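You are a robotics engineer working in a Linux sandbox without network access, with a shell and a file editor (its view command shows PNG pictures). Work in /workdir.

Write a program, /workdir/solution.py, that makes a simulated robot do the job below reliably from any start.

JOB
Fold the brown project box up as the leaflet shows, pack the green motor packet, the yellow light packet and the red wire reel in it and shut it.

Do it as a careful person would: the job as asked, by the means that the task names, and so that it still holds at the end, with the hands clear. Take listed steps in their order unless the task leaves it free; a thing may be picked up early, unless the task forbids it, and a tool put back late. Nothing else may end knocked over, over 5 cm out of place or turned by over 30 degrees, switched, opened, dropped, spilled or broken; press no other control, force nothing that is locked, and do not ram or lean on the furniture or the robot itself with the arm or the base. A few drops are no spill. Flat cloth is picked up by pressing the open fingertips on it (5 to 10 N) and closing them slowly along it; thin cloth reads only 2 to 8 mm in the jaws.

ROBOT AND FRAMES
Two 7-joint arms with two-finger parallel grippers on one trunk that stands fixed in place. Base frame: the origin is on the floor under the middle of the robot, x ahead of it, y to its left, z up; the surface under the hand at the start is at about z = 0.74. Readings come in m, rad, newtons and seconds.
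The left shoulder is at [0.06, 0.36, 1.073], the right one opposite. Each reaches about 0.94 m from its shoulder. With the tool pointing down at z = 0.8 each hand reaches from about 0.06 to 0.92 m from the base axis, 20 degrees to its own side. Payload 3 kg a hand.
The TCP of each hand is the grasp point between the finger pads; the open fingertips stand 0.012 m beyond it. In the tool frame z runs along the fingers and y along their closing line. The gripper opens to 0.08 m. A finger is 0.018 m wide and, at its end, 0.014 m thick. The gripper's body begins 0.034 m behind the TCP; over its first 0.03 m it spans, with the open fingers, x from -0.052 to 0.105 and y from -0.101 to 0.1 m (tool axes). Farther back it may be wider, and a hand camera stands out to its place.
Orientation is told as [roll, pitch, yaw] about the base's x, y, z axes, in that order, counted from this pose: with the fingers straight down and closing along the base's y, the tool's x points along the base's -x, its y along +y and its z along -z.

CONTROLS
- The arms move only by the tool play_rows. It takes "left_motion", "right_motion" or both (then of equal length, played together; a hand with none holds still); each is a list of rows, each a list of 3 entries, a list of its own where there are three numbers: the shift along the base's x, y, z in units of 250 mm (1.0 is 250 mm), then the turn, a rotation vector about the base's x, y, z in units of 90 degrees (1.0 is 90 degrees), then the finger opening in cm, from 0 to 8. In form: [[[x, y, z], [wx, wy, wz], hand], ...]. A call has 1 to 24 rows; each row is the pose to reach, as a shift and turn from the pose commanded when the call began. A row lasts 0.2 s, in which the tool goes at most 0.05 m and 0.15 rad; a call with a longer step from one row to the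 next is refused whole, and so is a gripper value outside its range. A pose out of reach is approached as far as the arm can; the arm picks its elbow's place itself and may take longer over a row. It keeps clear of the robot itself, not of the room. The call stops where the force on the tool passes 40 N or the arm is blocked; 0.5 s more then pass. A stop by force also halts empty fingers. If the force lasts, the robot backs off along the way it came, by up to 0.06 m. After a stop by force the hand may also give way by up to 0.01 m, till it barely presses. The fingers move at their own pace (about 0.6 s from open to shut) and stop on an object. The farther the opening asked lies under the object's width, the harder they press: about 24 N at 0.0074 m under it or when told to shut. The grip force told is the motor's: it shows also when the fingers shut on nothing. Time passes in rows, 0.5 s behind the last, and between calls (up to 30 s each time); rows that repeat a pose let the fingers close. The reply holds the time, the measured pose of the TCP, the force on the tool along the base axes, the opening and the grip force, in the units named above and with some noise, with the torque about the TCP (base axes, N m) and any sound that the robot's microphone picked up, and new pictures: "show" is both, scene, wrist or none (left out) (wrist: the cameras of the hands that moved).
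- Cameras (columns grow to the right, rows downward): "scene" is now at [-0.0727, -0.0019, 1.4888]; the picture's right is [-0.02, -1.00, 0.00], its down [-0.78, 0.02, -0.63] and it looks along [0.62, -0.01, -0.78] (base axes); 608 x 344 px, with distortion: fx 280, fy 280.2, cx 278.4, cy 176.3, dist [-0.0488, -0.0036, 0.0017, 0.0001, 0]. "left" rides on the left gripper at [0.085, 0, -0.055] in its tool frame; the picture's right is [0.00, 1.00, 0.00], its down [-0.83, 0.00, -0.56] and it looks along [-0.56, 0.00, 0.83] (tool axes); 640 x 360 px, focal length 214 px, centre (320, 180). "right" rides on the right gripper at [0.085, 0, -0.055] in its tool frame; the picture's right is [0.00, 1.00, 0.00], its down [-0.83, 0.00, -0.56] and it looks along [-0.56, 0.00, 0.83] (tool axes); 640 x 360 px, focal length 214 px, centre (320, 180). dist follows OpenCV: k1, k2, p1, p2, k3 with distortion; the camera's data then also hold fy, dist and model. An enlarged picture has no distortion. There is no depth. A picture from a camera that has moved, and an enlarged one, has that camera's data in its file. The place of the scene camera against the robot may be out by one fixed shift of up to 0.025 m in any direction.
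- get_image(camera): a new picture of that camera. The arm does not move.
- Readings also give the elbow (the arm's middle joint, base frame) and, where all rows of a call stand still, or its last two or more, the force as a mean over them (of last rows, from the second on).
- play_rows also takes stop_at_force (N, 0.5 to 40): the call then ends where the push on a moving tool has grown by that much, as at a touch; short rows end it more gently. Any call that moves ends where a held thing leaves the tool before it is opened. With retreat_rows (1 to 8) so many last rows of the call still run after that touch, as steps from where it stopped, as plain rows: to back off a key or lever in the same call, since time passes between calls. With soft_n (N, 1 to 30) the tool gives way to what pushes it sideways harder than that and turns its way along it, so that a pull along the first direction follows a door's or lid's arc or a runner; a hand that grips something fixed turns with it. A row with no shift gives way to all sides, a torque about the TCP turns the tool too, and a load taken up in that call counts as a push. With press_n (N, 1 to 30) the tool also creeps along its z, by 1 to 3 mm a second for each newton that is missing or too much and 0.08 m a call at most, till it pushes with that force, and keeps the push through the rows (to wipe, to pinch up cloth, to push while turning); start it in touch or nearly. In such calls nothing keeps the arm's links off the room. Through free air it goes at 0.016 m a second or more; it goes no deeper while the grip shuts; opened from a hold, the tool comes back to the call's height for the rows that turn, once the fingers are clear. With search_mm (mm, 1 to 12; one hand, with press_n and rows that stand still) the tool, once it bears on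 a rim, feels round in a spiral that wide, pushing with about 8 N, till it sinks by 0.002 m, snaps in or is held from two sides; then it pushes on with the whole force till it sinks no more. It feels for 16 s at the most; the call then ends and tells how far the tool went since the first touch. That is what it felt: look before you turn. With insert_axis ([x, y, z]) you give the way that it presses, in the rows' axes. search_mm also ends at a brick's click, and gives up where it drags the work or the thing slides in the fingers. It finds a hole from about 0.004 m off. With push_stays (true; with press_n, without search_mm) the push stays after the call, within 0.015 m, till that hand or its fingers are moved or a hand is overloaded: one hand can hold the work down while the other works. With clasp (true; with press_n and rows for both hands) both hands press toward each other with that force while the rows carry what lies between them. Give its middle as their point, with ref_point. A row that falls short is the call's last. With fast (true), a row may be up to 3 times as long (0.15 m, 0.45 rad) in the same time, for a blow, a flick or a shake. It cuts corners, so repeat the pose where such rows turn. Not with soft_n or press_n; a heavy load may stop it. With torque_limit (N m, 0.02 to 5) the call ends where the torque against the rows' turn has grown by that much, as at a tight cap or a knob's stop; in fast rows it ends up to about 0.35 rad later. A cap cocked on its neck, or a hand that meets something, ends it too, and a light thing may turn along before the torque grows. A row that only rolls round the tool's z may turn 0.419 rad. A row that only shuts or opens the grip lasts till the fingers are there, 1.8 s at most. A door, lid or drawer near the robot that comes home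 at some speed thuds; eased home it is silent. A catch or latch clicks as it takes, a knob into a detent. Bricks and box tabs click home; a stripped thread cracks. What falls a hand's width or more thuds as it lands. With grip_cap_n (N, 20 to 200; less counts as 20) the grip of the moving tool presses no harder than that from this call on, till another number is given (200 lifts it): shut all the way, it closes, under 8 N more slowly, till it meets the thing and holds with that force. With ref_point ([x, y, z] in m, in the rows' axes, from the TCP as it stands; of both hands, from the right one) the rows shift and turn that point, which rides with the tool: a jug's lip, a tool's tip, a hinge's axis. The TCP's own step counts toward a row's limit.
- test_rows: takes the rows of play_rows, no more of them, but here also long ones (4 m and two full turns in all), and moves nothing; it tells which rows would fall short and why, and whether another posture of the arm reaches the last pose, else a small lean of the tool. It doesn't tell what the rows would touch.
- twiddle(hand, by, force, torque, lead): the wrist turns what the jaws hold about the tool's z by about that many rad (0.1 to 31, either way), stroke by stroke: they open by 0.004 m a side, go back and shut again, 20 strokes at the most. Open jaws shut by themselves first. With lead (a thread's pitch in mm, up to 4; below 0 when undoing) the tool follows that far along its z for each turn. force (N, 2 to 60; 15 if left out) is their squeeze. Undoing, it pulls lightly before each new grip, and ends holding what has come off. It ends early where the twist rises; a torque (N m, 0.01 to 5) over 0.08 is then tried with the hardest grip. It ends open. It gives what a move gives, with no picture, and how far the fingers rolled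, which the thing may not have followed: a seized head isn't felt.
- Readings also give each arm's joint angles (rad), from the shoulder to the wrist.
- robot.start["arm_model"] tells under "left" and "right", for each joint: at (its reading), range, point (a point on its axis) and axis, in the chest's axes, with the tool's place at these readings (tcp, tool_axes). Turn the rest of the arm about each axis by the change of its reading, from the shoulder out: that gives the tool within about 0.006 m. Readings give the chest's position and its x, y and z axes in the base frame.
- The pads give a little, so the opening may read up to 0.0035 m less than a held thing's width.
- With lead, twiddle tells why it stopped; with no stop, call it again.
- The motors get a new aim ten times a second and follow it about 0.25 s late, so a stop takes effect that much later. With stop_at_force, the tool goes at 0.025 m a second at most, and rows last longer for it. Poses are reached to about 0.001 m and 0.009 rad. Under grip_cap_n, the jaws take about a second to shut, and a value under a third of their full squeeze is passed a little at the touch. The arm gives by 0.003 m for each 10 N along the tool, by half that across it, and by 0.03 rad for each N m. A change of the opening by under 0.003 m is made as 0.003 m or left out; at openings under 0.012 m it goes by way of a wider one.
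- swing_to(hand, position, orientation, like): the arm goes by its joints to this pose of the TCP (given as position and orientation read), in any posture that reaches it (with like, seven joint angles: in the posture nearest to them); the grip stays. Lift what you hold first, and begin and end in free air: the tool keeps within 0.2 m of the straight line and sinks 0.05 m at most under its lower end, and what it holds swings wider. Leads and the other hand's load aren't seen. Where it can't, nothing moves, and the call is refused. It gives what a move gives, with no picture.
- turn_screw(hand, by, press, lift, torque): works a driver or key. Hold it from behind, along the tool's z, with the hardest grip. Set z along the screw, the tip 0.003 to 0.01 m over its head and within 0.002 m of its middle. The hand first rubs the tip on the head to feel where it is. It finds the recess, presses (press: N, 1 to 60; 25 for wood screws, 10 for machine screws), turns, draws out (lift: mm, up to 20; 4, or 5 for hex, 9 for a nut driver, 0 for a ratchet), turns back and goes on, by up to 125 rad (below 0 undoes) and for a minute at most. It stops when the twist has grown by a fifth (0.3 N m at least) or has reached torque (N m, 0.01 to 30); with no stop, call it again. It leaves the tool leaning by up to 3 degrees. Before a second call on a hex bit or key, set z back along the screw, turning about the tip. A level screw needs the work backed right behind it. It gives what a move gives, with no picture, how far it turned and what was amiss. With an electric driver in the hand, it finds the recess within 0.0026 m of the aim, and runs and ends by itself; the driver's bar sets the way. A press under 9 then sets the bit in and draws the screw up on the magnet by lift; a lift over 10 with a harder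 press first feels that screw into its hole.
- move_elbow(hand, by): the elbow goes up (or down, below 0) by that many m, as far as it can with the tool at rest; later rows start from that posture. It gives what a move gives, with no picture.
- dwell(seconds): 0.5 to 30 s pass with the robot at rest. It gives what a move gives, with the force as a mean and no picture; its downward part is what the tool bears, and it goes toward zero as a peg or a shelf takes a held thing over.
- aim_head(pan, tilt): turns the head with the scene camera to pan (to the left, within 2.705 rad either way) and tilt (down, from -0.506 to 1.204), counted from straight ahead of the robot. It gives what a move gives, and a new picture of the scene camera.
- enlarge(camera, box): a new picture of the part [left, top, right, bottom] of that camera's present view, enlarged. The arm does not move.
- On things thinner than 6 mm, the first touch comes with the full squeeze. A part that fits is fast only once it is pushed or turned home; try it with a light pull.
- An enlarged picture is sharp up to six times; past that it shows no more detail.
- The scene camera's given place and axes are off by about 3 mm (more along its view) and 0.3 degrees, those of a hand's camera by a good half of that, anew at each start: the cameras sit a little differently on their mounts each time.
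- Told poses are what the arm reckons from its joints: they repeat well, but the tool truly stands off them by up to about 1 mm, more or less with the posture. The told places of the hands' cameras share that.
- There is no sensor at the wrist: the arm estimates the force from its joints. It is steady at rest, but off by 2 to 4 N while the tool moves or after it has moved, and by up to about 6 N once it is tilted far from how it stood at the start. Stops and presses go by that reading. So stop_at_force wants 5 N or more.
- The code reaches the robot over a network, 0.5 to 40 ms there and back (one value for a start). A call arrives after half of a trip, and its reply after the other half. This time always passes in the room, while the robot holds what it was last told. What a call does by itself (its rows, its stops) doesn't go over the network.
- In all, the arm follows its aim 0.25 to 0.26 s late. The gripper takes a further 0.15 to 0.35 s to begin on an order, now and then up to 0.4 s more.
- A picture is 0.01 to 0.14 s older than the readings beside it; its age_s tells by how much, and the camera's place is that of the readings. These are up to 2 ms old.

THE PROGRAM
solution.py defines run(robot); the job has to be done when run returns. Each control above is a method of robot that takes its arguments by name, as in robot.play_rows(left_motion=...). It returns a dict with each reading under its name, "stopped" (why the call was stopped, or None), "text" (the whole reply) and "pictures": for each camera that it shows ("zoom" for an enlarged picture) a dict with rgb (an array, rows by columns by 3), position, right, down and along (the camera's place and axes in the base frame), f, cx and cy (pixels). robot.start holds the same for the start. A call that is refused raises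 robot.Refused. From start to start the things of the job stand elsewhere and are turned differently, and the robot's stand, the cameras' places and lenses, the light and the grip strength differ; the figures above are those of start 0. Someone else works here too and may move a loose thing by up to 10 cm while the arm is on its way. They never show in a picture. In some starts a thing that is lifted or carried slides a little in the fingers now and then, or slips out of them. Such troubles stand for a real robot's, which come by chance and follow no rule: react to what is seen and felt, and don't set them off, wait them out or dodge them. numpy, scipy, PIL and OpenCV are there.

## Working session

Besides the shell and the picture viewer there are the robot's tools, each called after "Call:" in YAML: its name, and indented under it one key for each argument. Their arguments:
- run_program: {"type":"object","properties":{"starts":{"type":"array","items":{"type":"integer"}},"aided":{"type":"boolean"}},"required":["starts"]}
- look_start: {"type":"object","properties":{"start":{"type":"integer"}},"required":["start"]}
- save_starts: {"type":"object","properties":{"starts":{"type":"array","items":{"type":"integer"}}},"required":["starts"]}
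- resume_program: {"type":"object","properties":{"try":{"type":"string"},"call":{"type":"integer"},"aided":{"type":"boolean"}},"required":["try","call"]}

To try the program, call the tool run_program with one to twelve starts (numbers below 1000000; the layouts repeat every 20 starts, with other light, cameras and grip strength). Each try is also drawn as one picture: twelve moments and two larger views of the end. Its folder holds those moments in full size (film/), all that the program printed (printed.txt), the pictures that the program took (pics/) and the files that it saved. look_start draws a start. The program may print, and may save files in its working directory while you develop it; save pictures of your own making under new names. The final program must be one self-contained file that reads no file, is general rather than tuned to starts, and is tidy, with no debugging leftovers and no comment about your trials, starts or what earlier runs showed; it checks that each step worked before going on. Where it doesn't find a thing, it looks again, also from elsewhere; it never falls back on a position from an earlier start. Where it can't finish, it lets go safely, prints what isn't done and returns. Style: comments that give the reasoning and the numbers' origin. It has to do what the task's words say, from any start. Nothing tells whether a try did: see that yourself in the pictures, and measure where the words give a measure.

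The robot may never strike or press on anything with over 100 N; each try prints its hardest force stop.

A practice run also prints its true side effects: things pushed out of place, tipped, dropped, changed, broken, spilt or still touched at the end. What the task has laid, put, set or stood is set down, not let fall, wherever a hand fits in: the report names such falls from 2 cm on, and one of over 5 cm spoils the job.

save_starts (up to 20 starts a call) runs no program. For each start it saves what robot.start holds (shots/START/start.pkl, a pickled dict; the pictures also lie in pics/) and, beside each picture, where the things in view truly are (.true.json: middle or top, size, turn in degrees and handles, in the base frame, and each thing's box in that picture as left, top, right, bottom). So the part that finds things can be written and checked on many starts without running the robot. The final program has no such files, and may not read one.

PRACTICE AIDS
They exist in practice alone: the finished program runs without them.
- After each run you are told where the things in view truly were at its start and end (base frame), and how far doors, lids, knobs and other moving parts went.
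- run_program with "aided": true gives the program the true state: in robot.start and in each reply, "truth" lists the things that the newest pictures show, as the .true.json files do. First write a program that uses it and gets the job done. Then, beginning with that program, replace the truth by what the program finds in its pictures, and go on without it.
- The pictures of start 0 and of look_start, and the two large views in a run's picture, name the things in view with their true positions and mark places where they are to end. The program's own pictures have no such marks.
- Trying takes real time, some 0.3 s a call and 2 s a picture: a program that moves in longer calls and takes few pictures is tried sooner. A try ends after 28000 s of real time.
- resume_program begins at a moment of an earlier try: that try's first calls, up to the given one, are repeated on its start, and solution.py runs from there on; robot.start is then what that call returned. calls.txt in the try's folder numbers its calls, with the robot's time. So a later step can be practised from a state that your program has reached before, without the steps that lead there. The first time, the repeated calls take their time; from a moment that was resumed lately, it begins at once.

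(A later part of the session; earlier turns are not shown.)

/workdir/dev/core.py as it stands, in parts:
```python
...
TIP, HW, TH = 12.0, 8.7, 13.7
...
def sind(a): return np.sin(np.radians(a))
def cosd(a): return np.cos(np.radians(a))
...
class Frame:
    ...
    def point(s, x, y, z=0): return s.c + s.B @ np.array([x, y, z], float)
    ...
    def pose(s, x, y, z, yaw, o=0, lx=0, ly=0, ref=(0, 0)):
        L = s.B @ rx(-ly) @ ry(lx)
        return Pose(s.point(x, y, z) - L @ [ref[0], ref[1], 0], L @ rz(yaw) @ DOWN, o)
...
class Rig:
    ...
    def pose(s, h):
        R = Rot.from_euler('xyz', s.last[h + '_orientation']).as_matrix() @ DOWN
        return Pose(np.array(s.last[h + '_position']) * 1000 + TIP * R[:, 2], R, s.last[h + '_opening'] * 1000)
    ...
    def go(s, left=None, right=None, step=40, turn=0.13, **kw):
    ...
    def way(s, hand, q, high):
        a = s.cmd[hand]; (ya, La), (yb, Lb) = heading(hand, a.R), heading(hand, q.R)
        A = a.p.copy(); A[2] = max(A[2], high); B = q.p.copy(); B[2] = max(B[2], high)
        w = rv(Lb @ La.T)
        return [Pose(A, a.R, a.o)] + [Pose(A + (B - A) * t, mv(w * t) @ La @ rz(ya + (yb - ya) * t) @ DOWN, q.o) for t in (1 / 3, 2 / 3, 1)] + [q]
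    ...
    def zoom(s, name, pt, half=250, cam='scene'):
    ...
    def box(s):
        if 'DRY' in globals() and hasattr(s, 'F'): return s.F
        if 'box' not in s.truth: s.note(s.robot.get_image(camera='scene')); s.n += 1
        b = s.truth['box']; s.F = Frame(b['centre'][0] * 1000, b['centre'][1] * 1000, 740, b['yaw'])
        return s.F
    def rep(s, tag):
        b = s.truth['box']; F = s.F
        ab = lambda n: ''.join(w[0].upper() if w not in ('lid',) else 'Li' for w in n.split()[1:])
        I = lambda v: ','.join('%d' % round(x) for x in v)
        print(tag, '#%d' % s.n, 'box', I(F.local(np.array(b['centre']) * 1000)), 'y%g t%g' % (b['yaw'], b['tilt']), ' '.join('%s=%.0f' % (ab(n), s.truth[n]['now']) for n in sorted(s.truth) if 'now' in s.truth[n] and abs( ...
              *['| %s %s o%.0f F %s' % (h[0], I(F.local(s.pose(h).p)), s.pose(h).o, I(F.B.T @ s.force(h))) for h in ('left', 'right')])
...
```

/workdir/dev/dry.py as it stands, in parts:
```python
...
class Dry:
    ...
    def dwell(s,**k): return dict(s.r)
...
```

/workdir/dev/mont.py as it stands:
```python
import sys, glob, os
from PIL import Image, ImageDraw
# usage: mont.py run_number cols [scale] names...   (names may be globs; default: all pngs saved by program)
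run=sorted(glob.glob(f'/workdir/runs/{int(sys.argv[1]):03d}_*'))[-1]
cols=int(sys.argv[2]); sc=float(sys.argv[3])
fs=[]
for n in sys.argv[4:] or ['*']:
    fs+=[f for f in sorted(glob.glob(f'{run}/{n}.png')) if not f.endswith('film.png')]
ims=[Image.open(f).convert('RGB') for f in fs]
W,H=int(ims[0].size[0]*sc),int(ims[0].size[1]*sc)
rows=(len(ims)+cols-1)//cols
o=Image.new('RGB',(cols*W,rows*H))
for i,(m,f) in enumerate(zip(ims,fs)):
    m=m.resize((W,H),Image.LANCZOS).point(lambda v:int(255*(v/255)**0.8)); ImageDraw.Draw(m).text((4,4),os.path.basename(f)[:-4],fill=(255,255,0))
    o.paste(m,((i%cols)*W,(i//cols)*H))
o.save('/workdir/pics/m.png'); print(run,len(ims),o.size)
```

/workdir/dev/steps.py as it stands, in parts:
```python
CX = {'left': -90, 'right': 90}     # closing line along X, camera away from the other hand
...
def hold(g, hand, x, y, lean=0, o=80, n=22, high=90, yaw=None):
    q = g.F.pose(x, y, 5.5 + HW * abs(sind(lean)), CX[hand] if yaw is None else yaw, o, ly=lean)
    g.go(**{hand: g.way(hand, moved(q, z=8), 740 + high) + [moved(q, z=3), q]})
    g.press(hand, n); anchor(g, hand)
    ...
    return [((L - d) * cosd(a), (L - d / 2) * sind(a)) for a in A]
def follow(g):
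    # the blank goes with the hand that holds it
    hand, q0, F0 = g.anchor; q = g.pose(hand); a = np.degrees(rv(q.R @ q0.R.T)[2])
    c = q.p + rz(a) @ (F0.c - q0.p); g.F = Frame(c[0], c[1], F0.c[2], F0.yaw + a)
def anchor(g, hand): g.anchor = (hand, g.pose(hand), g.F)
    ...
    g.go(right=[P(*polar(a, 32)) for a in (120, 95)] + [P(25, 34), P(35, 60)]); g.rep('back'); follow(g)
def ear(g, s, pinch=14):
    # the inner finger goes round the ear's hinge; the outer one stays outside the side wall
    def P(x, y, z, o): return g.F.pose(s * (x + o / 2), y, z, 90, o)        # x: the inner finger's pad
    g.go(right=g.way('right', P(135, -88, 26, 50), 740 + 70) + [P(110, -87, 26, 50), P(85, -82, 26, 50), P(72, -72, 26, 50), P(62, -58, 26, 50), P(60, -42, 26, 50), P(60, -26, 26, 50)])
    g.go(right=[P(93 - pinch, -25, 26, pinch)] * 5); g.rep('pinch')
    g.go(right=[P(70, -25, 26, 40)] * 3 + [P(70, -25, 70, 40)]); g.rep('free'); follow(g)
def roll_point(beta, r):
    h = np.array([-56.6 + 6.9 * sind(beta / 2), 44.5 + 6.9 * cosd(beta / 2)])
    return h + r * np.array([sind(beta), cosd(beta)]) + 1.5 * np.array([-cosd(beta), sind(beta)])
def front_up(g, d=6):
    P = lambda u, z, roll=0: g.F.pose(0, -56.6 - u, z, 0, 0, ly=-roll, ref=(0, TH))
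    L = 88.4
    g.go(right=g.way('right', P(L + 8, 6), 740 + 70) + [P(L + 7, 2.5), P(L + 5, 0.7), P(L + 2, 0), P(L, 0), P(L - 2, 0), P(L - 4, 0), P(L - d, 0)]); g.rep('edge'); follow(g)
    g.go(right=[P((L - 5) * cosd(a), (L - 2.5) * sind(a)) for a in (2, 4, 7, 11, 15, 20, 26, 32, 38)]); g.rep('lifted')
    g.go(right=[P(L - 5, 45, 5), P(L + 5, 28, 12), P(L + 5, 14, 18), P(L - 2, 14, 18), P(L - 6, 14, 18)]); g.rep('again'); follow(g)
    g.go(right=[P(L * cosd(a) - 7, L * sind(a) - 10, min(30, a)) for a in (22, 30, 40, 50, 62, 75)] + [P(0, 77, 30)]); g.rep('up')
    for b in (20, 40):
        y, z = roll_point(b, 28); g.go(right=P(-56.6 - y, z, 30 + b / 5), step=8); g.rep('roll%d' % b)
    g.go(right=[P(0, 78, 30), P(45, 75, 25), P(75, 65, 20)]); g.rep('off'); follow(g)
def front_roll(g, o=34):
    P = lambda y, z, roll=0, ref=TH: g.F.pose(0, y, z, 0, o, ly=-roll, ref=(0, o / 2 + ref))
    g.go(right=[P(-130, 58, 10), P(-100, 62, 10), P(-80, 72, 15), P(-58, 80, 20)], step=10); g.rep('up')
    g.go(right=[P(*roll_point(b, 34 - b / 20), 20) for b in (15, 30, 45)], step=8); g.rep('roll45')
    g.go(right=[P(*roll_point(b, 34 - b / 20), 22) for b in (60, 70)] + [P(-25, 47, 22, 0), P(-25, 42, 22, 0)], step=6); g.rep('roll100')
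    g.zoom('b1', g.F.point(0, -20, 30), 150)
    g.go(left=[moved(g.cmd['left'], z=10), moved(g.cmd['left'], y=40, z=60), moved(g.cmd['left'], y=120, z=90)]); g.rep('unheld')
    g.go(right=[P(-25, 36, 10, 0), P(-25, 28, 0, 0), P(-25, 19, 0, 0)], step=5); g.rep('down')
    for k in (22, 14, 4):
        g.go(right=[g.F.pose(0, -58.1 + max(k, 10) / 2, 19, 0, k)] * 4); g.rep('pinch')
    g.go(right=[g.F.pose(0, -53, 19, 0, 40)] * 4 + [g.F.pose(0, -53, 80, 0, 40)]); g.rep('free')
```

Call:
resume_program:
  try: "025_start0"
  call: 26
  aided: true

```text
start 0: the program ran to its end; ended at 74 s after 7 calls; force stops 1, the hardest at 40 N; side effects: hk box lid is still touched; hk box left front ear is still touched; picture: runs/028_start0/film.png
truly, at the start (base frame, m): brown project box middle [0.541, 0.001, 0.741], turned -74.0 degrees; green motor packet middle [0.624, 0.235, 0.75], turned -130.0 degrees; brown project box inside top [0.542, 0.002, 0.743], turned -74.0 degrees; yellow light packet middle [0.434, 0.17, 0.749], turned 28.0 degrees; red wire reel middle [0.583, -0.242, 0.75], turned 102.0 degrees; brown project box right back ear middle [0.646, -0.083, 0.741], turned to 0.0 degrees (shut 90.0, open 0.0); brown project box right side middle [0.571, -0.105, 0.741], turned to 0.0 degrees (shut 90.0, open 0.0); deck spacer middle [0.586, 0.52, 0.766], turned 90.0 degrees; brass thumb nut middle [0.526, 0.52, 0.754], turned 90.0 degrees; brown project box right lid wing middle [0.716, -0.052, 0.741], turned to 0.0 degrees (shut 90.0, open 0.0); brown project box left back ear middle [0.585, 0.129, 0.741], turned to 0.0 degrees (shut 90.0, open 0.0); brown project box right front ear middle [0.494, -0.127, 0.741], turned to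 -0.0 degrees (shut 90.0, open 0.0); rover battery middle [0.466, 0.527, 0.755], turned -90.0 degrees; brown project box left lid wing middle [0.661, 0.14, 0.741], turned to 0.0 degrees (shut 90.0, open 0.0); brown project box left side middle [0.51, 0.108, 0.741], turned to 0.0 degrees (shut 90.0, open 0.0); deck spacer middle [0.586, 0.57, 0.766], turned 90.0 degrees
truly, at the end (base frame, m): brown project box middle [0.546, -0.014, 0.742], turned 7.0 degrees; brown project box inside top [0.546, -0.012, 0.743], turned 7.0 degrees; yellow light packet middle [0.433, 0.274, 0.749], turned 0.0 degrees; red wire reel middle [0.584, -0.258, 0.75], turned 102.0 degrees; brown project box back wall middle [0.537, 0.064, 0.742], turned to 0.2 degrees (shut 90.0, open 0.0); brown project box left front ear middle [0.482, -0.079, 0.772], turned to 81.2 degrees (shut 90.0, open 0.0); brown project box lid middle [0.528, 0.137, 0.741], turned to 0.0 degrees (shut 90.0, open 0.0); brown project box left side middle [0.45, -0.025, 0.762], turned to 69.1 degrees (shut 90.0, open 0.0); brown project box left back ear middle [0.441, 0.052, 0.761], turned to -1.1 degrees (shut 90.0, open 0.0); brown project box right back ear middle [0.634, 0.075, 0.761], turned to -1.2 degrees (shut 90.0, open 0.0); brown project box left lid wing middle [0.429, 0.127, 0.742], turned to 0.8 degrees (shut 90.0, open 0.0); brown project box lid flap middle [0.52, 0.205, 0.742], turned to 0.7 degrees (shut 90.0, open 0.0); brown project box right lid wing middle [0.627, 0.151, 0.742], turned to 1.0 degrees (shut 90.0, open 0.0); brown project box front wall middle [0.555, -0.091, 0.742], turned to -0.7 degrees (shut 90.0, open 0.0); brown project box wall top middle [0.558, -0.116, 0.742], turned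 to 1.2 degrees (shut 90.0, open 0.0); brown project box inner wall middle [0.561, -0.14, 0.742], turned to 1.3 degrees (shut 90.0, open 0.0)
truly, parts that move: brown project box right back ear turns from 90 (shut) to 0 (open) degrees: 0 at the start, -1.2 to 0 on the way, -1.2 at the end; brown project box right side turns from 90 (shut) to 0 (open) degrees: 0 at the start, 0 to 68.5 on the way, 68.3 at the end; brown project box right lid wing turns from 90 (shut) to 0 (open) degrees: 0 at the start, 0 to 1 on the way, 1 at the end; brown project box left back ear turns from 90 (shut) to 0 (open) degrees: 0 at the start, -2 to 0.4 on the way, -1.1 at the end; brown project box right front ear turns from 90 (shut) to 0 (open) degrees: -0 at the start, -1.2 to -0 on the way, -1.2 at the end; brown project box left lid wing turns from 90 (shut) to 0 (open) degrees: 0 at the start, 0 to 0.8 on the way, 0.8 at the end; brown project box left side turns from 90 (shut) to 0 (open) degrees: 0 at the start, 0 to 137.6 on the way, 69.1 at the end; brown project box lid turns from 90 (shut) to 0 (open) degrees: 0.1 at the start, 0 to 0.1 on the way, 0 at the end
edge #1 box 3,1,2 y0 t0 RS=68 | l 1,113,6 o80 F -2,2,20 | r -142,23,3 o0 F -8,-4,5
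again #2 box 3,0,2 y1 t0 LS=7 RS=68 | l 2,112,6 o80 F 2,2,22 | r -141,23,7 o0 F -4,0,0
over #3 box 6,1,1 y3 t0 LBE=-2 LFE=-2 LS=138 RS=68 | l 0,112,6 o79 F 7,3,22 | r -75,25,23 o0 F -4,2,9
back #4 box 4,1,2 y3 t0 LS=69 RS=68 | l -2,112,6 o79 F 6,4,23 | r -137,23,62 o0 F 0,0,1
STOP stopped in row 12 (left hand): the force on the tool passed its limit at 40 N (the readings are from after the stop); the commande
quit #7 box 15,17,2 y7 t0 LFE=81 LS=69 | l -1,116,7 o80 F 0,-2,0 | r -85,-58,27 o50 F -1,4,0
```

View /workdir/runs/028_start0/film.png

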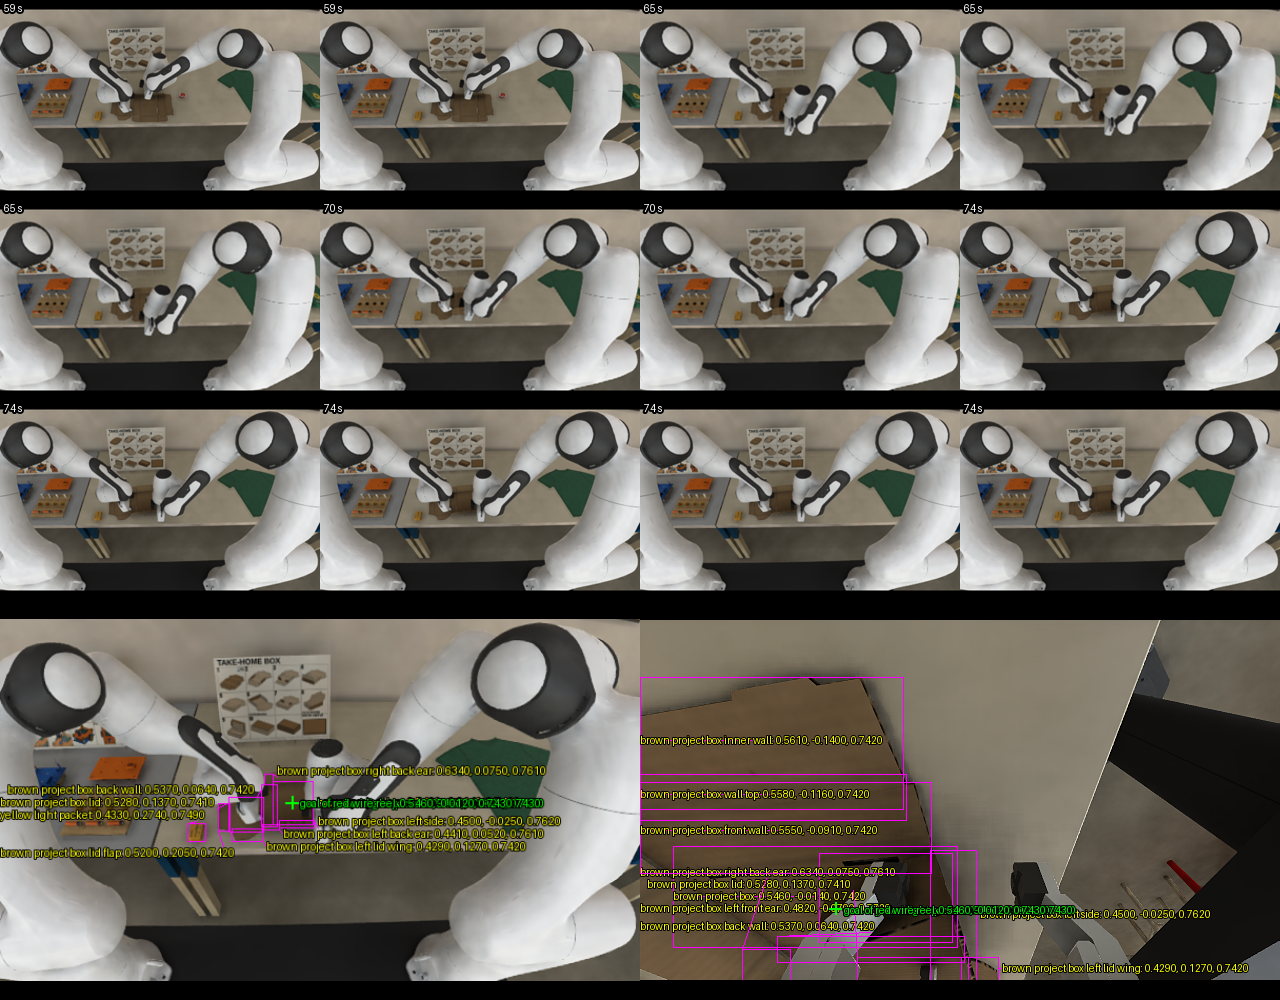

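```bash
cd /workdir; cat runs/028_start0/calls.txt | tail -9; cat runs/028_start0/printed.txt; ls runs/028_start0/film
```

```text
25 59.0 s play_rows
26 60.3 s play_rows
27 64.6 s play_rows
28 67.5 s play_rows
29 70.0 s play_rows
30 71.4 s play_rows
31 74.2 s play_rows
32 74.2 s get_image
33 74.3 s enlarge
edge #1 box 3,1,2 y0 t0 RS=68 | l 1,113,6 o80 F -2,2,20 | r -142,23,3 o0 F -8,-4,5
again #2 box 3,0,2 y1 t0 LS=7 RS=68 | l 2,112,6 o80 F 2,2,22 | r -141,23,7 o0 F -4,0,0
over #3 box 6,1,1 y3 t0 LBE=-2 LFE=-2 LS=138 RS=68 | l 0,112,6 o79 F 7,3,22 | r -75,25,23 o0 F -4,2,9
back #4 box 4,1,2 y3 t0 LS=69 RS=68 | l -2,112,6 o79 F 6,4,23 | r -137,23,62 o0 F 0,0,1
STOP stopped in row 12 (left hand): the force on the tool passed its limit at 40 N (the readings are from after the stop); the commande
quit #7 box 15,17,2 y7 t0 LFE=81 LS=69 | l -1,116,7 o80 F 0,-2,0 | r -85,-58,27 o50 F -1,4,0
00_59s.png
01_59s.png
02_65s.png
03_65s.png
04_65s.png
05_70s.png
06_70s.png
07_74s.png
08_74s.png
09_74s.png
10_74s.png
11_74s.png
```

```bash
cd /workdir; cat runs/026_start0/printed.txt; cd dev; cat > t3.py <<'E'
def J(g):
    print('   L', np.round(g.last['left_joint angles'], 3).tolist(), np.round(g.last['left_elbow'], 3).tolist(), 'T', g.last['left_ft_torque'], 'ori', g.last['left_orientation'])
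def main(g):
    g.rep('start'); J(g); s = -1
    g.F = Frame(g.F.c[0] - 6, g.F.c[1] - 1, 740, 0)
    def P(x, y, z, o): return g.F.pose(s * (x + o / 2), y, z, 90, o)
    g.last = g.robot.dwell(seconds=1.0); g.rep('dwell'); J(g)
    g.strict = False
    r = g.go(right=g.way('right', P(135, -88, 26, 50), 740 + 70)); g.rep('w'); J(g)
    for q in [P(110, -87, 26, 50), P(85, -82, 26, 50), P(72, -72, 26, 50), P(62, -58, 26, 50), P(60, -42, 26, 50), P(60, -26, 26, 50)]:
        r = g.go(right=q); g.rep('s'); J(g)
        if r['stopped']: print(r['text']); break
    g.zoom('a', g.F.point(-60, -20, 30), 150)
E
./mk t3 n
```

```text
STOP stopped in row 17 (right hand): the force on the tool passed its limit at 40 N (the readings are from after the stop); the command
quit #3 box 5,2,2 y1 t0 RS=68 | l -1,112,7 o80 F 1,2,1 | r -147,24,3 o10 F 0,0,1
```

Call:
resume_program:
  try: "028_start0"
  call: 30
  aided: true

```text
start 0: the program ran to its end; ended at 78 s after 8 calls; force stops 1, the hardest at 40 N; side effects: hk box back is still touched; hk box lid is still touched; hk box left front ear is still touched; picture: runs/029_start0/film.png
truly, at the start (base frame, m): brown project box middle [0.541, 0.001, 0.741], turned -74.0 degrees; green motor packet middle [0.624, 0.235, 0.75], turned -130.0 degrees; brown project box inside top [0.542, 0.002, 0.743], turned -74.0 degrees; yellow light packet middle [0.434, 0.17, 0.749], turned 28.0 degrees; red wire reel middle [0.583, -0.242, 0.75], turned 102.0 degrees; brown project box right back ear middle [0.646, -0.083, 0.741], turned to 0.0 degrees (shut 90.0, open 0.0); brown project box right side middle [0.571, -0.105, 0.741], turned to 0.0 degrees (shut 90.0, open 0.0); deck spacer middle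 [0.586, 0.52, 0.766], turned 90.0 degrees; brass thumb nut middle [0.526, 0.52, 0.754], turned 90.0 degrees; brown project box right lid wing middle [0.716, -0.052, 0.741], turned to 0.0 degrees (shut 90.0, open 0.0); brown project box left back ear middle [0.585, 0.129, 0.741], turned to 0.0 degrees (shut 90.0, open 0.0); brown project box right front ear middle [0.494, -0.127, 0.741], turned to -0.0 degrees (shut 90.0, open 0.0); rover battery middle [0.466, 0.527, 0.755], turned -90.0 degrees; brown project box left lid wing middle [0.661, 0.14, 0.741], turned to 0.0 degrees (shut 90.0, open 0.0); brown project box left side middle [0.51, 0.108, 0.741], turned to 0.0 degrees (shut 90.0, open 0.0); deck spacer middle [0.586, 0.57, 0.766], turned 90.0 degrees
truly, at the end (base frame, m): brown project box middle [0.553, -0.007, 0.742], turned 9.0 degrees; brown project box inside top [0.553, -0.005, 0.743], turned 9.0 degrees; yellow light packet middle [0.433, 0.274, 0.749], turned 0.0 degrees; red wire reel middle [0.584, -0.258, 0.75], turned 102.0 degrees; brown project box back wall middle [0.542, 0.07, 0.741], turned to 0.2 degrees (shut 90.0, open 0.0); brown project box left front ear middle [0.485, -0.095, 0.766], turned to 29.9 degrees (shut 90.0, open 0.0); brown project box lid middle [0.531, 0.142, 0.742], turned to 0.1 degrees (shut 90.0, open 0.0); brown project box left side middle [0.46, -0.021, 0.763], turned to 76.6 degrees (shut 90.0, open 0.0); brown project box left back ear middle [0.448, 0.056, 0.762], turned to -1.2 degrees (shut 90.0, open 0.0); brown project box left lid wing middle [0.432, 0.13, 0.742], turned to 1.1 degrees (shut 90.0, open 0.0); brown project box right back ear middle [0.638, 0.084, 0.761], turned to -1.2 degrees (shut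 90.0, open 0.0); brown project box lid flap middle [0.521, 0.21, 0.742], turned to 0.0 degrees (shut 90.0, open 0.0); brown project box right lid wing middle [0.629, 0.16, 0.742], turned to 0.5 degrees (shut 90.0, open 0.0); brown project box front wall middle [0.565, -0.085, 0.742], turned to -0.7 degrees (shut 90.0, open 0.0); brown project box wall top middle [0.569, -0.109, 0.742], turned to 1.3 degrees (shut 90.0, open 0.0); brown project box inner wall middle [0.572, -0.133, 0.742], turned to 1.4 degrees (shut 90.0, open 0.0)
truly, parts that move: brown project box right back ear turns from 90 (shut) to 0 (open) degrees: 0 at the start, -1.2 to 0 on the way, -1.2 at the end; brown project box right side turns from 90 (shut) to 0 (open) degrees: 0 at the start, 0 to 68.5 on the way, 68.3 at the end; brown project box right lid wing turns from 90 (shut) to 0 (open) degrees: 0 at the start, 0 to 0.5 on the way, 0.5 at the end; brown project box left back ear turns from 90 (shut) to 0 (open) degrees: 0 at the start, -2 to 0.4 on the way, -1.2 at the end; brown project box right front ear turns from 90 (shut) to 0 (open) degrees: -0 at the start, -1.2 to -0 on the way, -1.2 at the end; brown project box left lid wing turns from 90 (shut) to 0 (open) degrees: 0 at the start, 0 to 1.1 on the way, 1.1 at the end; brown project box left side turns from 90 (shut) to 0 (open) degrees: 0 at the start, 0 to 137.6 on the way, 76.6 at the end; brown project box lid turns from 90 (shut) to 0 (open) degrees: 0.1 at the start, 0.1 to 0.2 on the way, 0.1 at the end
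 -1.564]
dwell #0 box 6,1,2 y3 t0 LS=69 RS=68 | l 0,111,6 o79 F 6,3,23 | r -135,23,62 o0 F 1,-1,2
   L [-0.12, 0.682, 0.565, 2.293, 0.127, 0.119, -1.375] [0.317, 0.347, 1.274] T [0.05, 0.5, 0.27] ori [0.004, -0.38, -1.564]
w #1 box 5,1,2 y3 t0 LS=69 RS=68 | l -1,111,6 o79 F 4,3,23 | r -160,-87,26 o50 F 0,2,1
   L [-0.122, 0.682, 0.567, 2.297, 0.126, 0.119, -1.375] [0.317, 0.347, 1.275] T [0.13, 0.48, 0.2] ori [0.004, -0.38, -1.565]
s #2 box 5,1,2 y3 t0 LFE=2 LS=69 | l -1,111,6 o79 F 4,3,22 | r -135,-87,26 o50 F -1,0,1
   L [-0.122, 0.682, 0.567, 2.297, 0.126, 0.119, -1.375] [0.317, 0.347, 1.274] T [0.11, 0.5, 0.19] ori [0.004, -0.38, -1.567]
s #3 box 5,1,2 y3 t0 LFE=26 LS=95 | l -1,111,6 o79 F 4,2,23 | r -111,-82,26 o50 F 0,1,2
   L [-0.122, 0.682, 0.567, 2.295, 0.126, 0.119, -1.375] [0.317, 0.347, 1.274] T [0.12, 0.48, 0.17] ori [0.004, -0.38, -1.567]
s #4 box 7,3,4 y4 t2 BW=2 FW=-9 LFE=33 LS=105 WT=4 | l -1,113,6 o79 F 4,8,22 | r -98,-76,28 o49 F -7,-12,8
   L [-0.122, 0.681, 0.564, 2.299, 0.127, 0.115, -1.374] [0.316, 0.347, 1.275] T [0.01, 0.52, 0.22] ori [0.005, -0.379, -1.562]
STOP stopped in row 1 (left hand): the force on the tool passed its limit at 40 N (the readings are from after the stop); the commanded
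s #5 box 23,22,2 y8 t0 LFE=32 LS=80 | l 1,116,8 o80 F 0,1,0 | r -91,-71,27 o50 F 0,4,2
   L [-0.122, 0.67, 0.559, 2.299, 0.126, 0.129, -1.368] [0.315, 0.347, 1.277] T [-0.22, 0.16, 0.12] ori [-0.002, -0.373, -1.557]
time_s: 77.7
left_position: [0.5299, 0.0893, 0.7589]
left_orientation: [-0.002, -0.373, -1.557]
left_contact_force: [0.3, 0.7, 0.1]
left_ft_torque: [-0.22, 0.16, 0.12]
left_opening: 0.0801
left_grip_force: 0.1
left_joint angles: [-0.122, 0.67, 0.559, 2.299, 0.126, 0.129, -1.368]
left_elbow: [0.3151, 0.3469, 1.2771]
right_position: [0.4383, -0.1017, 0.7791]
right_orientation: [-0.004, 0.003, 1.54]
right_contact_force: [-0.2, 3.7, 2.1]
right_ft_torque: [-0.33, -0.05, 0.02]
right_opening: 0.0501
right_grip_force: 0.1
right_joint angles: [-0.005, 0.447, 0.494, 2.47, -0.672, 0.342, -0.45]
right_elbow: [0.2621, -0.3221, 1.327]
right joints allow a turn about the tool's z of: [3.84, -3.491]
chest position: [0.0003, 0.0001, 1.0731]
chest axes: [[1.0, 0.0001, -0.0002], [-0.0001, 1.0, -0.0002], [0.0002, 0.0002, 1.0]]
head pan, tilt: [-0.021, 0.895]
stops so far: 1, the hardest at 40 N
stopped in row 1 (left hand): the force on the tool passed its limit at 40 N (the readings are from after the stop); the commanded pose is now the measured one
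```

```bash
cd /workdir/dev; python3 - <<'E'
s=open('steps.py').read()
a=s.index('def ear('); b=s.index('def roll_point')
s=s[:a]+'''def ear(g, s, w=-1, hand='right', last=172, o=50, z=7, r=40):
    # the outer finger goes round the ear's hinge, low down
    def P(a, r=r, z=z, out=0):
        e, n = np.array([-sind(a), w * cosd(a)]), np.array([cosd(a), w * sind(a)])
        x, y = np.array([91, 53 * w]) + r * e + (1.5 + out + TH / 2 * abs(cosd(a)) + HW * abs(sind(a))) * n
        return g.F.pose(s * (x - TH / 2 - o / 2), y, z, CX[hand], o)
    g.go(**{hand: g.way(hand, P(0, out=24), 740 + 62) + [P(0, out=10), P(0), P(15), P(30), P(45)]}); g.rep('e45')
    g.go(**{hand: [P(a) for a in (60, 75, 90, 110, 130)]}); g.rep('e130')
    g.go(**{hand: [P(a) for a in (145, 160, last, last)]}); g.rep('elast')
    g.go(**{hand: [P(150), P(125), P(110), P(110, z=70)]}); g.rep('free')
'''+s[b:]
s=s.replace("def follow(g):\n","def follow(g):\n    if 'DRY' not in globals(): return g.box()\n")
open('steps.py','w').write(s)
E
cat > t2.py <<'E'
def main(g):
    if 'DRY' in globals():
        hold(g, 'left', 0, 112, lean=22)
    anchor(g, 'left')
    ear(g, -1); follow(g); ear(g, 1); follow(g)
    g.go(right=g.way('right', g.F.pose(0, -160, 70, 0), 810))
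    hold(g, 'left', 0, 30, lean=20, high=40)
    g.zoom('a0', g.F.point(0, -20, 30), 180); g.box(); anchor(g, 'left'); g.rep('held')
    front_up(g)
    g.zoom('a1', g.F.point(0, -20, 30), 180)
    hold(g, 'left', 0, 80, lean=28, high=20); g.box(); anchor(g, 'left'); g.rep('held')
    front_roll(g)
    g.zoom('b2', g.F.point(0, -20, 30), 150); g.rep('end')
E
./mk t2
```

```text
e45 4; [!5 arms 34 r4] e130 5; [!6 arms 10 r2] elast 6; [!7 arms 20 r0] free 7; e45 8; [!9 arms 34 r4] e130 9; [!10 arms 6 r2] elast 10; [!11 arms 21 r0] free 11; [!13 arms 36 r3] [!14 arms 40 r0] [!15 arms 40 r0] held 16; [!17 arms 33 r12] edge 17; [!18 arms 25 r8] lifted 18; [!19 arms 35 r0 low 22] again 19; [!20 arms 27 r7 low 16] up 20; [!21 arms 26 r1] roll20 21; [!22 arms 27 r0] roll40 22; [!23 arms 27 r1] off 23; [!25 low 25] [!26 low 25] [!27 low 25] held 27; [!28 low 25] up 28; [!29 low 25] roll45 29; [!30 arms 13 r6 low 25] roll100 30; [!32 arms 11 r0] unheld 32; down 33; pinch 34; pinch 35; pinch 36; free 37; end 38; 
time 67
```

Call:
resume_program:
  try: "028_start0"
  call: 30
  aided: true

```text
start 0: the program ran to its end; ended at 134 s after 36 calls; force stops 0; side effects: none; picture: runs/030_start0/film.png
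truly, at the start (base frame, m): brown project box middle [0.541, 0.001, 0.741], turned -74.0 degrees; green motor packet middle [0.624, 0.235, 0.75], turned -130.0 degrees; brown project box inside top [0.542, 0.002, 0.743], turned -74.0 degrees; yellow light packet middle [0.434, 0.17, 0.749], turned 28.0 degrees; red wire reel middle [0.583, -0.242, 0.75], turned 102.0 degrees; brown project box right back ear middle [0.646, -0.083, 0.741], turned to 0.0 degrees (shut 90.0, open 0.0); brown project box right side middle [0.571, -0.105, 0.741], turned to 0.0 degrees (shut 90.0, open 0.0); deck spacer middle [0.586, 0.52, 0.766], turned 90.0 degrees; brass thumb nut middle [0.526, 0.52, 0.754], turned 90.0 degrees; brown project box right lid wing middle [0.716, -0.052, 0.741], turned to 0.0 degrees (shut 90.0, open 0.0); brown project box left back ear middle [0.585, 0.129, 0.741], turned to 0.0 degrees (shut 90.0, open 0.0); brown project box right front ear middle [0.494, -0.127, 0.741], turned to -0.0 degrees (shut 90.0, open 0.0); rover battery middle [0.466, 0.527, 0.755], turned -90.0 degrees; brown project box left lid wing middle [0.661, 0.14, 0.741], turned to 0.0 degrees (shut 90.0, open 0.0); brown project box left side middle [0.51, 0.108, 0.741], turned to 0.0 degrees (shut 90.0, open 0.0); deck spacer middle [0.586, 0.57, 0.766], turned 90.0 degrees
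truly, at the end (base frame, m): brown project box middle [0.533, -0.03, 0.742], turned 3.0 degrees; green motor packet middle [0.644, 0.264, 0.75], turned -180.0 degrees; brown project box inside top [0.532, -0.028, 0.743], turned 3.0 degrees; yellow light packet middle [0.433, 0.274, 0.749], turned 0.0 degrees; red wire reel middle [0.584, -0.258, 0.75], turned 102.0 degrees; brown project box front wall middle [0.536, -0.108, 0.743], turned to 2.9 degrees (shut 90.0, open 0.0); brown project box left front ear middle [0.461, -0.091, 0.773], turned to 80.4 degrees (shut 90.0, open 0.0); brown project box right front ear middle [0.614, -0.081, 0.774], turned to 85.8 degrees (shut 90.0, open 0.0); brown project box lid flap middle [0.522, 0.19, 0.742], turned to 0.0 degrees (shut 90.0, open 0.0); brown project box wall top middle [0.538, -0.133, 0.744], turned to 4.6 degrees (shut 90.0, open 0.0); brown project box lid middle [0.525, 0.121, 0.742], turned to 0.3 degrees (shut 90.0, open 0.0); brown project box inner wall middle [0.539, -0.157, 0.747], turned to -0.8 degrees (shut 90.0, open 0.0); brown project box left side middle [0.434, -0.035, 0.761], turned to 63.9 degrees (shut 90.0, open 0.0); brown project box right side middle [0.634, -0.025, 0.759], turned to 56.1 degrees (shut 90.0, open 0.0); brown project box right lid wing middle [0.625, 0.129, 0.742], turned to 0.3 degrees (shut 90.0, open 0.0); brown project box left lid wing middle [0.425, 0.119, 0.742], turned to 0.4 degrees (shut 90.0, open 0.0)
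truly, parts that move: brown project box right back ear turns from 90 (shut) to 0 (open) degrees: 0 at the start, -1.2 to 0 on the way, -1.2 at the end; brown project box right side turns from 90 (shut) to 0 (open) degrees: 0 at the start, 0 to 82.1 on the way, 56.1 at the end; brown project box right lid wing turns from 90 (shut) to 0 (open) degrees: 0 at the start, 0 to 0.3 on the way, 0.3 at the end; brown project box left back ear turns from 90 (shut) to 0 (open) degrees: 0 at the start, -2 to 0.4 on the way, -1.1 at the end; brown project box right front ear turns from 90 (shut) to 0 (open) degrees: -0 at the start, -1.2 to 168.3 on the way, 85.8 at the end; brown project box left lid wing turns from 90 (shut) to 0 (open) degrees: 0 at the start, 0 to 0.4 on the way, 0.4 at the end; brown project box left side turns from 90 (shut) to 0 (open) degrees: 0 at the start, 0 to 137.6 on the way, 63.9 at the end; brown project box lid turns from 90 (shut) to 0 (open) degrees: 0.1 at the start, -0.2 to 1.5 on the way, 0.3 at the end
79 F 5,2,21 | r -18,-50,70 o50 F -1,1,1
e45 #5 box 0,0,2 y3 t0 RFE=45 RS=82 | l 0,110,6 o79 F 4,2,22 | r 40,-90,8 o50 F 1,0,1
e130 #6 box 0,0,2 y3 t0 LFE=116 RFE=132 RS=68 | l 0,110,6 o79 F 4,2,22 | r 21,-36,8 o50 F 1,0,1
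elast #7 box 0,0,4 y3 t1 RFE=168 RS=47 | l 0,110,6 o79 F 4,2,22 | r 44,-15,6 o50 F -2,-1,0
free #8 box 0,0,2 y3 t0 LFE=80 RFE=86 | l 0,110,6 o79 F 4,2,22 | r 18,-51,70 o50 F -1,1,0
held #14 box 0,0,1 y3 t0 LFE=80 LS=64 RFE=86 RS=56 | l -3,30,6 o80 F -6,6,21 | r 2,-159,70 o0 F 0,0,0
edge #15 box 0,1,1 y3 t0 LFE=80 LS=64 RFE=86 RS=56 | l -3,31,6 o80 F -6,7,22 | r 1,-159,0 o0 F 1,-12,2
lifted #16 box 0,0,1 y3 t0 FW=20 IW=14 LFE=80 LS=64 RFE=86 RS=56 WT=22 | l -3,30,6 o80 F -5,7,21 | r 1,-138,54 o0 F 0,-6,2
again #17 box 0,0,1 y3 t0 FW=3 LFE=80 LS=64 RFE=86 RS=56 WT=5 | l -3,30,6 o80 F -5,6,22 | r 0,-152,10 o0 F -1,0,1
up #18 box 0,0,1 y3 t0 FW=3 LFE=80 LS=64 RFE=86 RS=56 WT=5 | l -3,30,6 o80 F -5,6,21 | r 1,-69,70 o0 F 2,-1,1
roll20 #19 box 1,0,1 y3 t0 FW=3 LFE=80 LS=64 RFE=86 RS=56 WT=5 | l -2,30,6 o80 F -5,5,22 | r 0,-59,71 o0 F 1,1,3
roll40 #20 box 1,0,1 y3 t0 FW=3 LFE=80 LS=64 RFE=86 RS=56 WT=5 | l -2,29,6 o80 F -5,6,22 | r 0,-48,66 o0 F 1,-1,0
off #21 box 1,0,1 y3 t0 FW=3 LFE=80 LS=64 RFE=86 RS=56 WT=5 | l -2,29,6 o80 F -4,5,22 | r 0,-144,60 o0 F 2,1,2
held #25 box 0,0,1 y3 t0 FW=3 LFE=80 RFE=86 WT=5 | l 0,79,7 o80 F -6,0,23 | r 0,-144,60 o0 F 0,0,0
up #26 box 0,0,1 y3 t0 FW=3 LFE=80 RFE=86 WT=5 | l 0,79,7 o80 F -6,0,23 | r 0,-87,70 o34 F 0,-1,1
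roll45 #27 box 0,0,1 y3 t0 FW=3 LFE=80 RFE=86 WT=5 | l 0,79,7 o80 F -6,0,22 | r 0,-61,64 o34 F 1,2,1
roll100 #28 box 0,0,1 y3 t0 FW=3 LFE=80 LS=64 RFE=86 RS=56 WT=5 | l 0,79,7 o80 F -5,-1,22 | r 0,-40,35 o34 F 3,0,1
unheld #30 box 0,0,2 y3 t0 FW=3 LFE=80 LS=64 RFE=86 RS=56 WT=5 | l 6,200,88 o80 F 0,2,0 | r 1,-40,35 o34 F 1,1,1
down #31 box 0,0,2 y3 t0 FW=3 LFE=80 LS=64 RFE=86 RS=56 WT=5 | l 6,200,88 o80 F -1,2,-2 | r 1,-42,20 o34 F -2,3,0
pinch #32 box 0,0,2 y3 t0 FW=3 LFE=80 LS=64 RFE=86 RS=56 WT=5 | l 6,200,88 o80 F -1,2,-2 | r 0,-47,20 o22 F -1,2,0
pinch #33 box 0,0,2 y3 t0 FW=3 LFE=80 LS=64 RFE=86 RS=56 WT=5 | l 6,200,88 o80 F -1,2,-2 | r 1,-51,19 o14 F 0,1,1
pinch #34 box 0,0,2 y3 t0 FW=3 LFE=80 LS=64 RFE=86 RS=56 WT=5 | l 6,200,88 o80 F -1,2,-2 | r 0,-53,19 o4 F 1,1,1
free #35 box 0,0,2 y3 t0 FW=3 LFE=80 LS=64 RFE=86 RS=56 WT=5 | l 6,200,88 o80 F -2,1,-2 | r 0,-53,80 o40 F 0,1,0
end #36 box 0,0,2 y3 t0 FW=3 LFE=80 LS=64 RFE=86 RS=56 WT=5 | l 6,200,88 o80 F -2,1,-2 | r 0,-53,80 o40 F 0,1,0
```

```bash
cd /workdir; head -8 runs/030_start0/printed.txt; python3 dev/mont.py 30 2 1.0 a0 a1 b1 b2
```

```text
e45 #1 box -1,0,2 y3 t0 LFE=47 LS=81 | l -1,111,6 o79 F 5,2,21 | r -40,-89,7 o50 F -2,2,0
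e130 #2 box -1,0,2 y3 t0 LFE=132 LS=70 | l -1,111,6 o79 F 5,2,22 | r -20,-36,7 o50 F 0,2,0
elast #3 box -1,0,5 y3 t2 LFE=167 LS=52 | l -1,111,6 o79 F 5,2,22 | r -43,-14,7 o50 F 1,1,0
free #4 box -1,0,2 y3 t0 LFE=87 | l -1,111,6 o79 F 5,2,21 | r -18,-50,70 o50 F -1,1,1
e45 #5 box 0,0,2 y3 t0 RFE=45 RS=82 | l 0,110,6 o79 F 4,2,22 | r 40,-90,8 o50 F 1,0,1
e130 #6 box 0,0,2 y3 t0 LFE=116 RFE=132 RS=68 | l 0,110,6 o79 F 4,2,22 | r 21,-36,8 o50 F 1,0,1
elast #7 box 0,0,4 y3 t1 RFE=168 RS=47 | l 0,110,6 o79 F 4,2,22 | r 44,-15,6 o50 F -2,-1,0
free #8 box 0,0,2 y3 t0 LFE=80 RFE=86 | l 0,110,6 o79 F 4,2,22 | r 18,-51,70 o50 F -1,1,0
/workdir/runs/030_start0 4 (1216, 692)
```

View /workdir/pics/m.png

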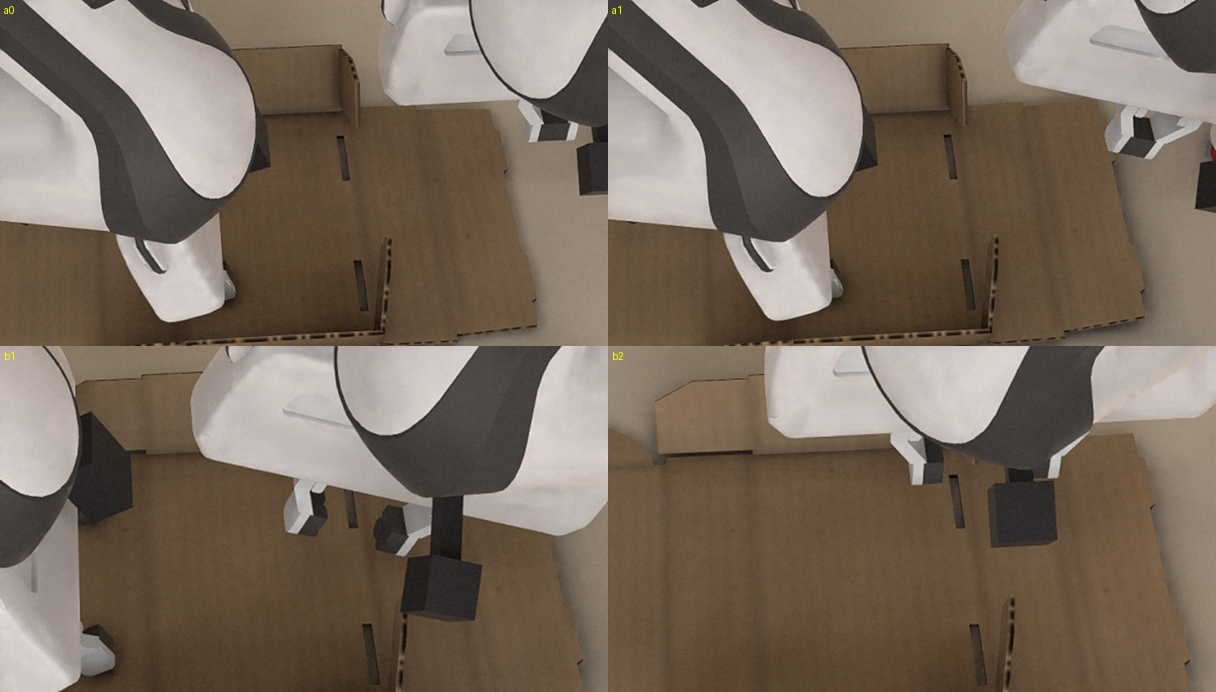

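```bash
cd /workdir/dev; python3 - <<'E'
s=open('steps.py').read()
a=s.index('def ear('); b=s.index('def roll_point')
s=s[:a]+'''def ear(g, s, w=-1, hand='right', pinch=9, z=7, r=40):
    # the outer finger goes round the ear's hinge, low down
    def P(a, out=0, o=20):
        e, n = np.array([-sind(a), w * cosd(a)]), np.array([cosd(a), w * sind(a)])
        x, y = np.array([91, 53 * w]) + r * e + (1.5 + out + TH / 2 * abs(cosd(a)) + HW * abs(sind(a))) * n
        return g.F.pose(s * (x - TH / 2 - o / 2), y, z, CX[hand], o)
    Q = lambda x, y, z, o: g.F.pose(s * (x + o / 2), w * y, z, CX[hand], o)
    first = [P(0, out=24, o=50), P(0, out=10, o=50), P(0, o=50), P(15, o=44), P(30, o=36), P(45, o=28)] + [P(a) for a in (60, 78, 96, 114, 130)]
    g.go(**{hand: g.way(hand, first[0], 740 + 62) + first[1:]}); g.rep('e130')
    g.go(**{hand: [P(100), Q(30, 75, 12, 20), Q(35, 102, 20, 40), Q(62, 104, 24, 56), Q(62, 85, 24, 56), Q(60, 65, 24, 56), Q(58, 45, 24, 56), Q(60, 26, 24, 56)]}); g.rep('inner')
    g.go(**{hand: [Q(70, 25, 24, 40), Q(80, 25, 24, 20)] + [Q(91.5 - pinch, 25, 24, pinch)] * 4}); g.rep('pinch')
    g.go(**{hand: [Q(66, 25, 24, 44)] * 3 + [Q(66, 25, 70, 44)]}); g.rep('free')
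'''+s[b:]
a=s.index("    g.go(right=[P((L - 5) * cosd(a)"); b=s.index("    for b in (20, 40)")
s=s[:a]+'''    g.go(right=[P((L - 5 - a / 25) * cosd(a), (L - 2.5 - a / 12) * sind(a)) for a in (2, 4, 7, 11, 15, 20, 26, 32, 39, 46, 53, 60)]); g.rep('lifted')
    g.go(right=[P(L - 25, 62, 5), P(L + 2, 48, 10), P(L + 5, 28, 15), P(L + 2, 15, 18)]); g.rep('rest')
    g.go(right=[P(L - 8, 15, 18), P(L - 14, 17, 18)]); g.rep('again'); follow(g)
    g.go(right=[P(R * cosd(a), R * sind(a), min(24, a)) for a, R in ((20, 75), (30, 73), (42, 71), (54, 70), (66, 70), (78, 70), (90, 70))]); g.rep('up')
    for a in (105, 120):
        g.go(right=P(66 * cosd(a), 66 * sind(a), 24), step=8); g.rep('over%d' % a)
    g.go(right=[P(0, 70, 24), P(45, 70, 24), P(75, 65, 20)]); g.rep('off'); follow(g)
'''+s[s.index('def front_roll'):]
open('steps.py','w').write(s)
E
./mk t2
```

```text
[!5 arms 32 r3] e130 5; [!6 arms 31 r7] inner 6; [!7 arms 29 r2] pinch 7; [!8 arms 30 r0] free 8; [!9 arms 25 r18] e130 9; [!10 arms -0 r7] inner 10; [!11 arms -1 r2] pinch 11; [!12 arms -1 r3] free 12; [!13 arms 5 r0] [!14 arms 36 r3] [!15 arms 39 r0] [!16 arms 39 r0] held 17; [!18 arms 32 r12] edge 18; [!19 gap 21 r11 arms 15 r11] lifted 19; [!20 arms 26 r0 low 23] rest 20; [!21 arms 33 r1 low 23] again 21; [!22 gap 27 r6 arms 9 r6] up 22; [!23 gap 9 r2 arms -7 r2] over105 23; [!24 gap 2 r1 arms -23 r2] over120 24; [!25 gap 27 r0 arms 10 r0] off 25; [!27 low 25] [!28 low 25] [!29 low 25] held 29; [!30 low 25] up 30; [!31 low 25] roll45 31; [!32 arms 13 r6 low 25] roll100 32; [!34 arms 11 r0] unheld 34; down 35; pinch 36; pinch 37; pinch 38; free 39; end 40; 
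time 73
```

```bash
cd /workdir/dev; python3 - <<'E'
s=open('steps.py').read()
a=s.index("    g.go(right=[P((L - 5 - a / 25)")
s=s[:a]+'''    g.go(right=[P((L - 5 - a / 25) * cosd(a), (L - 2.5 - a / 12) * sind(a), max(0, a - 15) / 2) for a in (2, 4, 7, 11, 15, 20, 26, 32, 39, 46, 53, 60)]); g.rep('lifted')
    g.go(right=[P(L - 25, 62, 20), P(L + 2, 48, 18), P(L + 5, 28, 18), P(L + 2, 15, 18)]); g.rep('rest')
    g.go(right=[P(L - 8, 15, 18), P(L - 14, 17, 18)]); g.rep('again'); follow(g)
    g.go(right=[P(R * cosd(a), R * sind(a), 16 + a / 5) for a, R in ((20, 75), (30, 73), (42, 71), (54, 70), (66, 70), (78, 70), (90, 70))]); g.rep('up')
    for a in (100, 110):
        g.go(right=P(66 * cosd(a), 66 * sind(a), a / 2 - 12), step=8); g.rep('over%d' % a)
    g.go(right=[P(0, 70, 34), P(45, 70, 28), P(75, 65, 20)]); g.rep('off'); follow(g)
'''+s[s.index('def front_roll'):]
open('steps.py','w').write(s)
E
./mk t2
```

```text
[!5 arms 32 r3] e130 5; [!6 arms 31 r7] inner 6; [!7 arms 29 r2] pinch 7; [!8 arms 30 r0] free 8; [!9 arms 25 r18] e130 9; [!10 arms -0 r7] inner 10; [!11 arms -1 r2] pinch 11; [!12 arms -1 r3] free 12; [!13 arms 5 r0] [!14 arms 36 r3] [!15 arms 39 r0] [!16 arms 39 r0] held 17; [!18 arms 32 r12] edge 18; [!19 arms 26 r8] lifted 19; [!20 low 23] rest 20; [!21 arms 32 r1 low 23] again 21; [!22 arms 37 r6] up 22; [!23 arms 37 r0] over100 23; [!24 arms 39 r0 low 17] over110 24; [!25 arms 37 r1] off 25; [!27 low 25] [!28 low 25] [!29 low 25] held 29; [!30 low 25] up 30; [!31 low 25] roll45 31; [!32 arms 13 r6 low 25] roll100 32; [!34 arms 11 r0] unheld 34; down 35; pinch 36; pinch 37; pinch 38; free 39; end 40; 
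time 73
```

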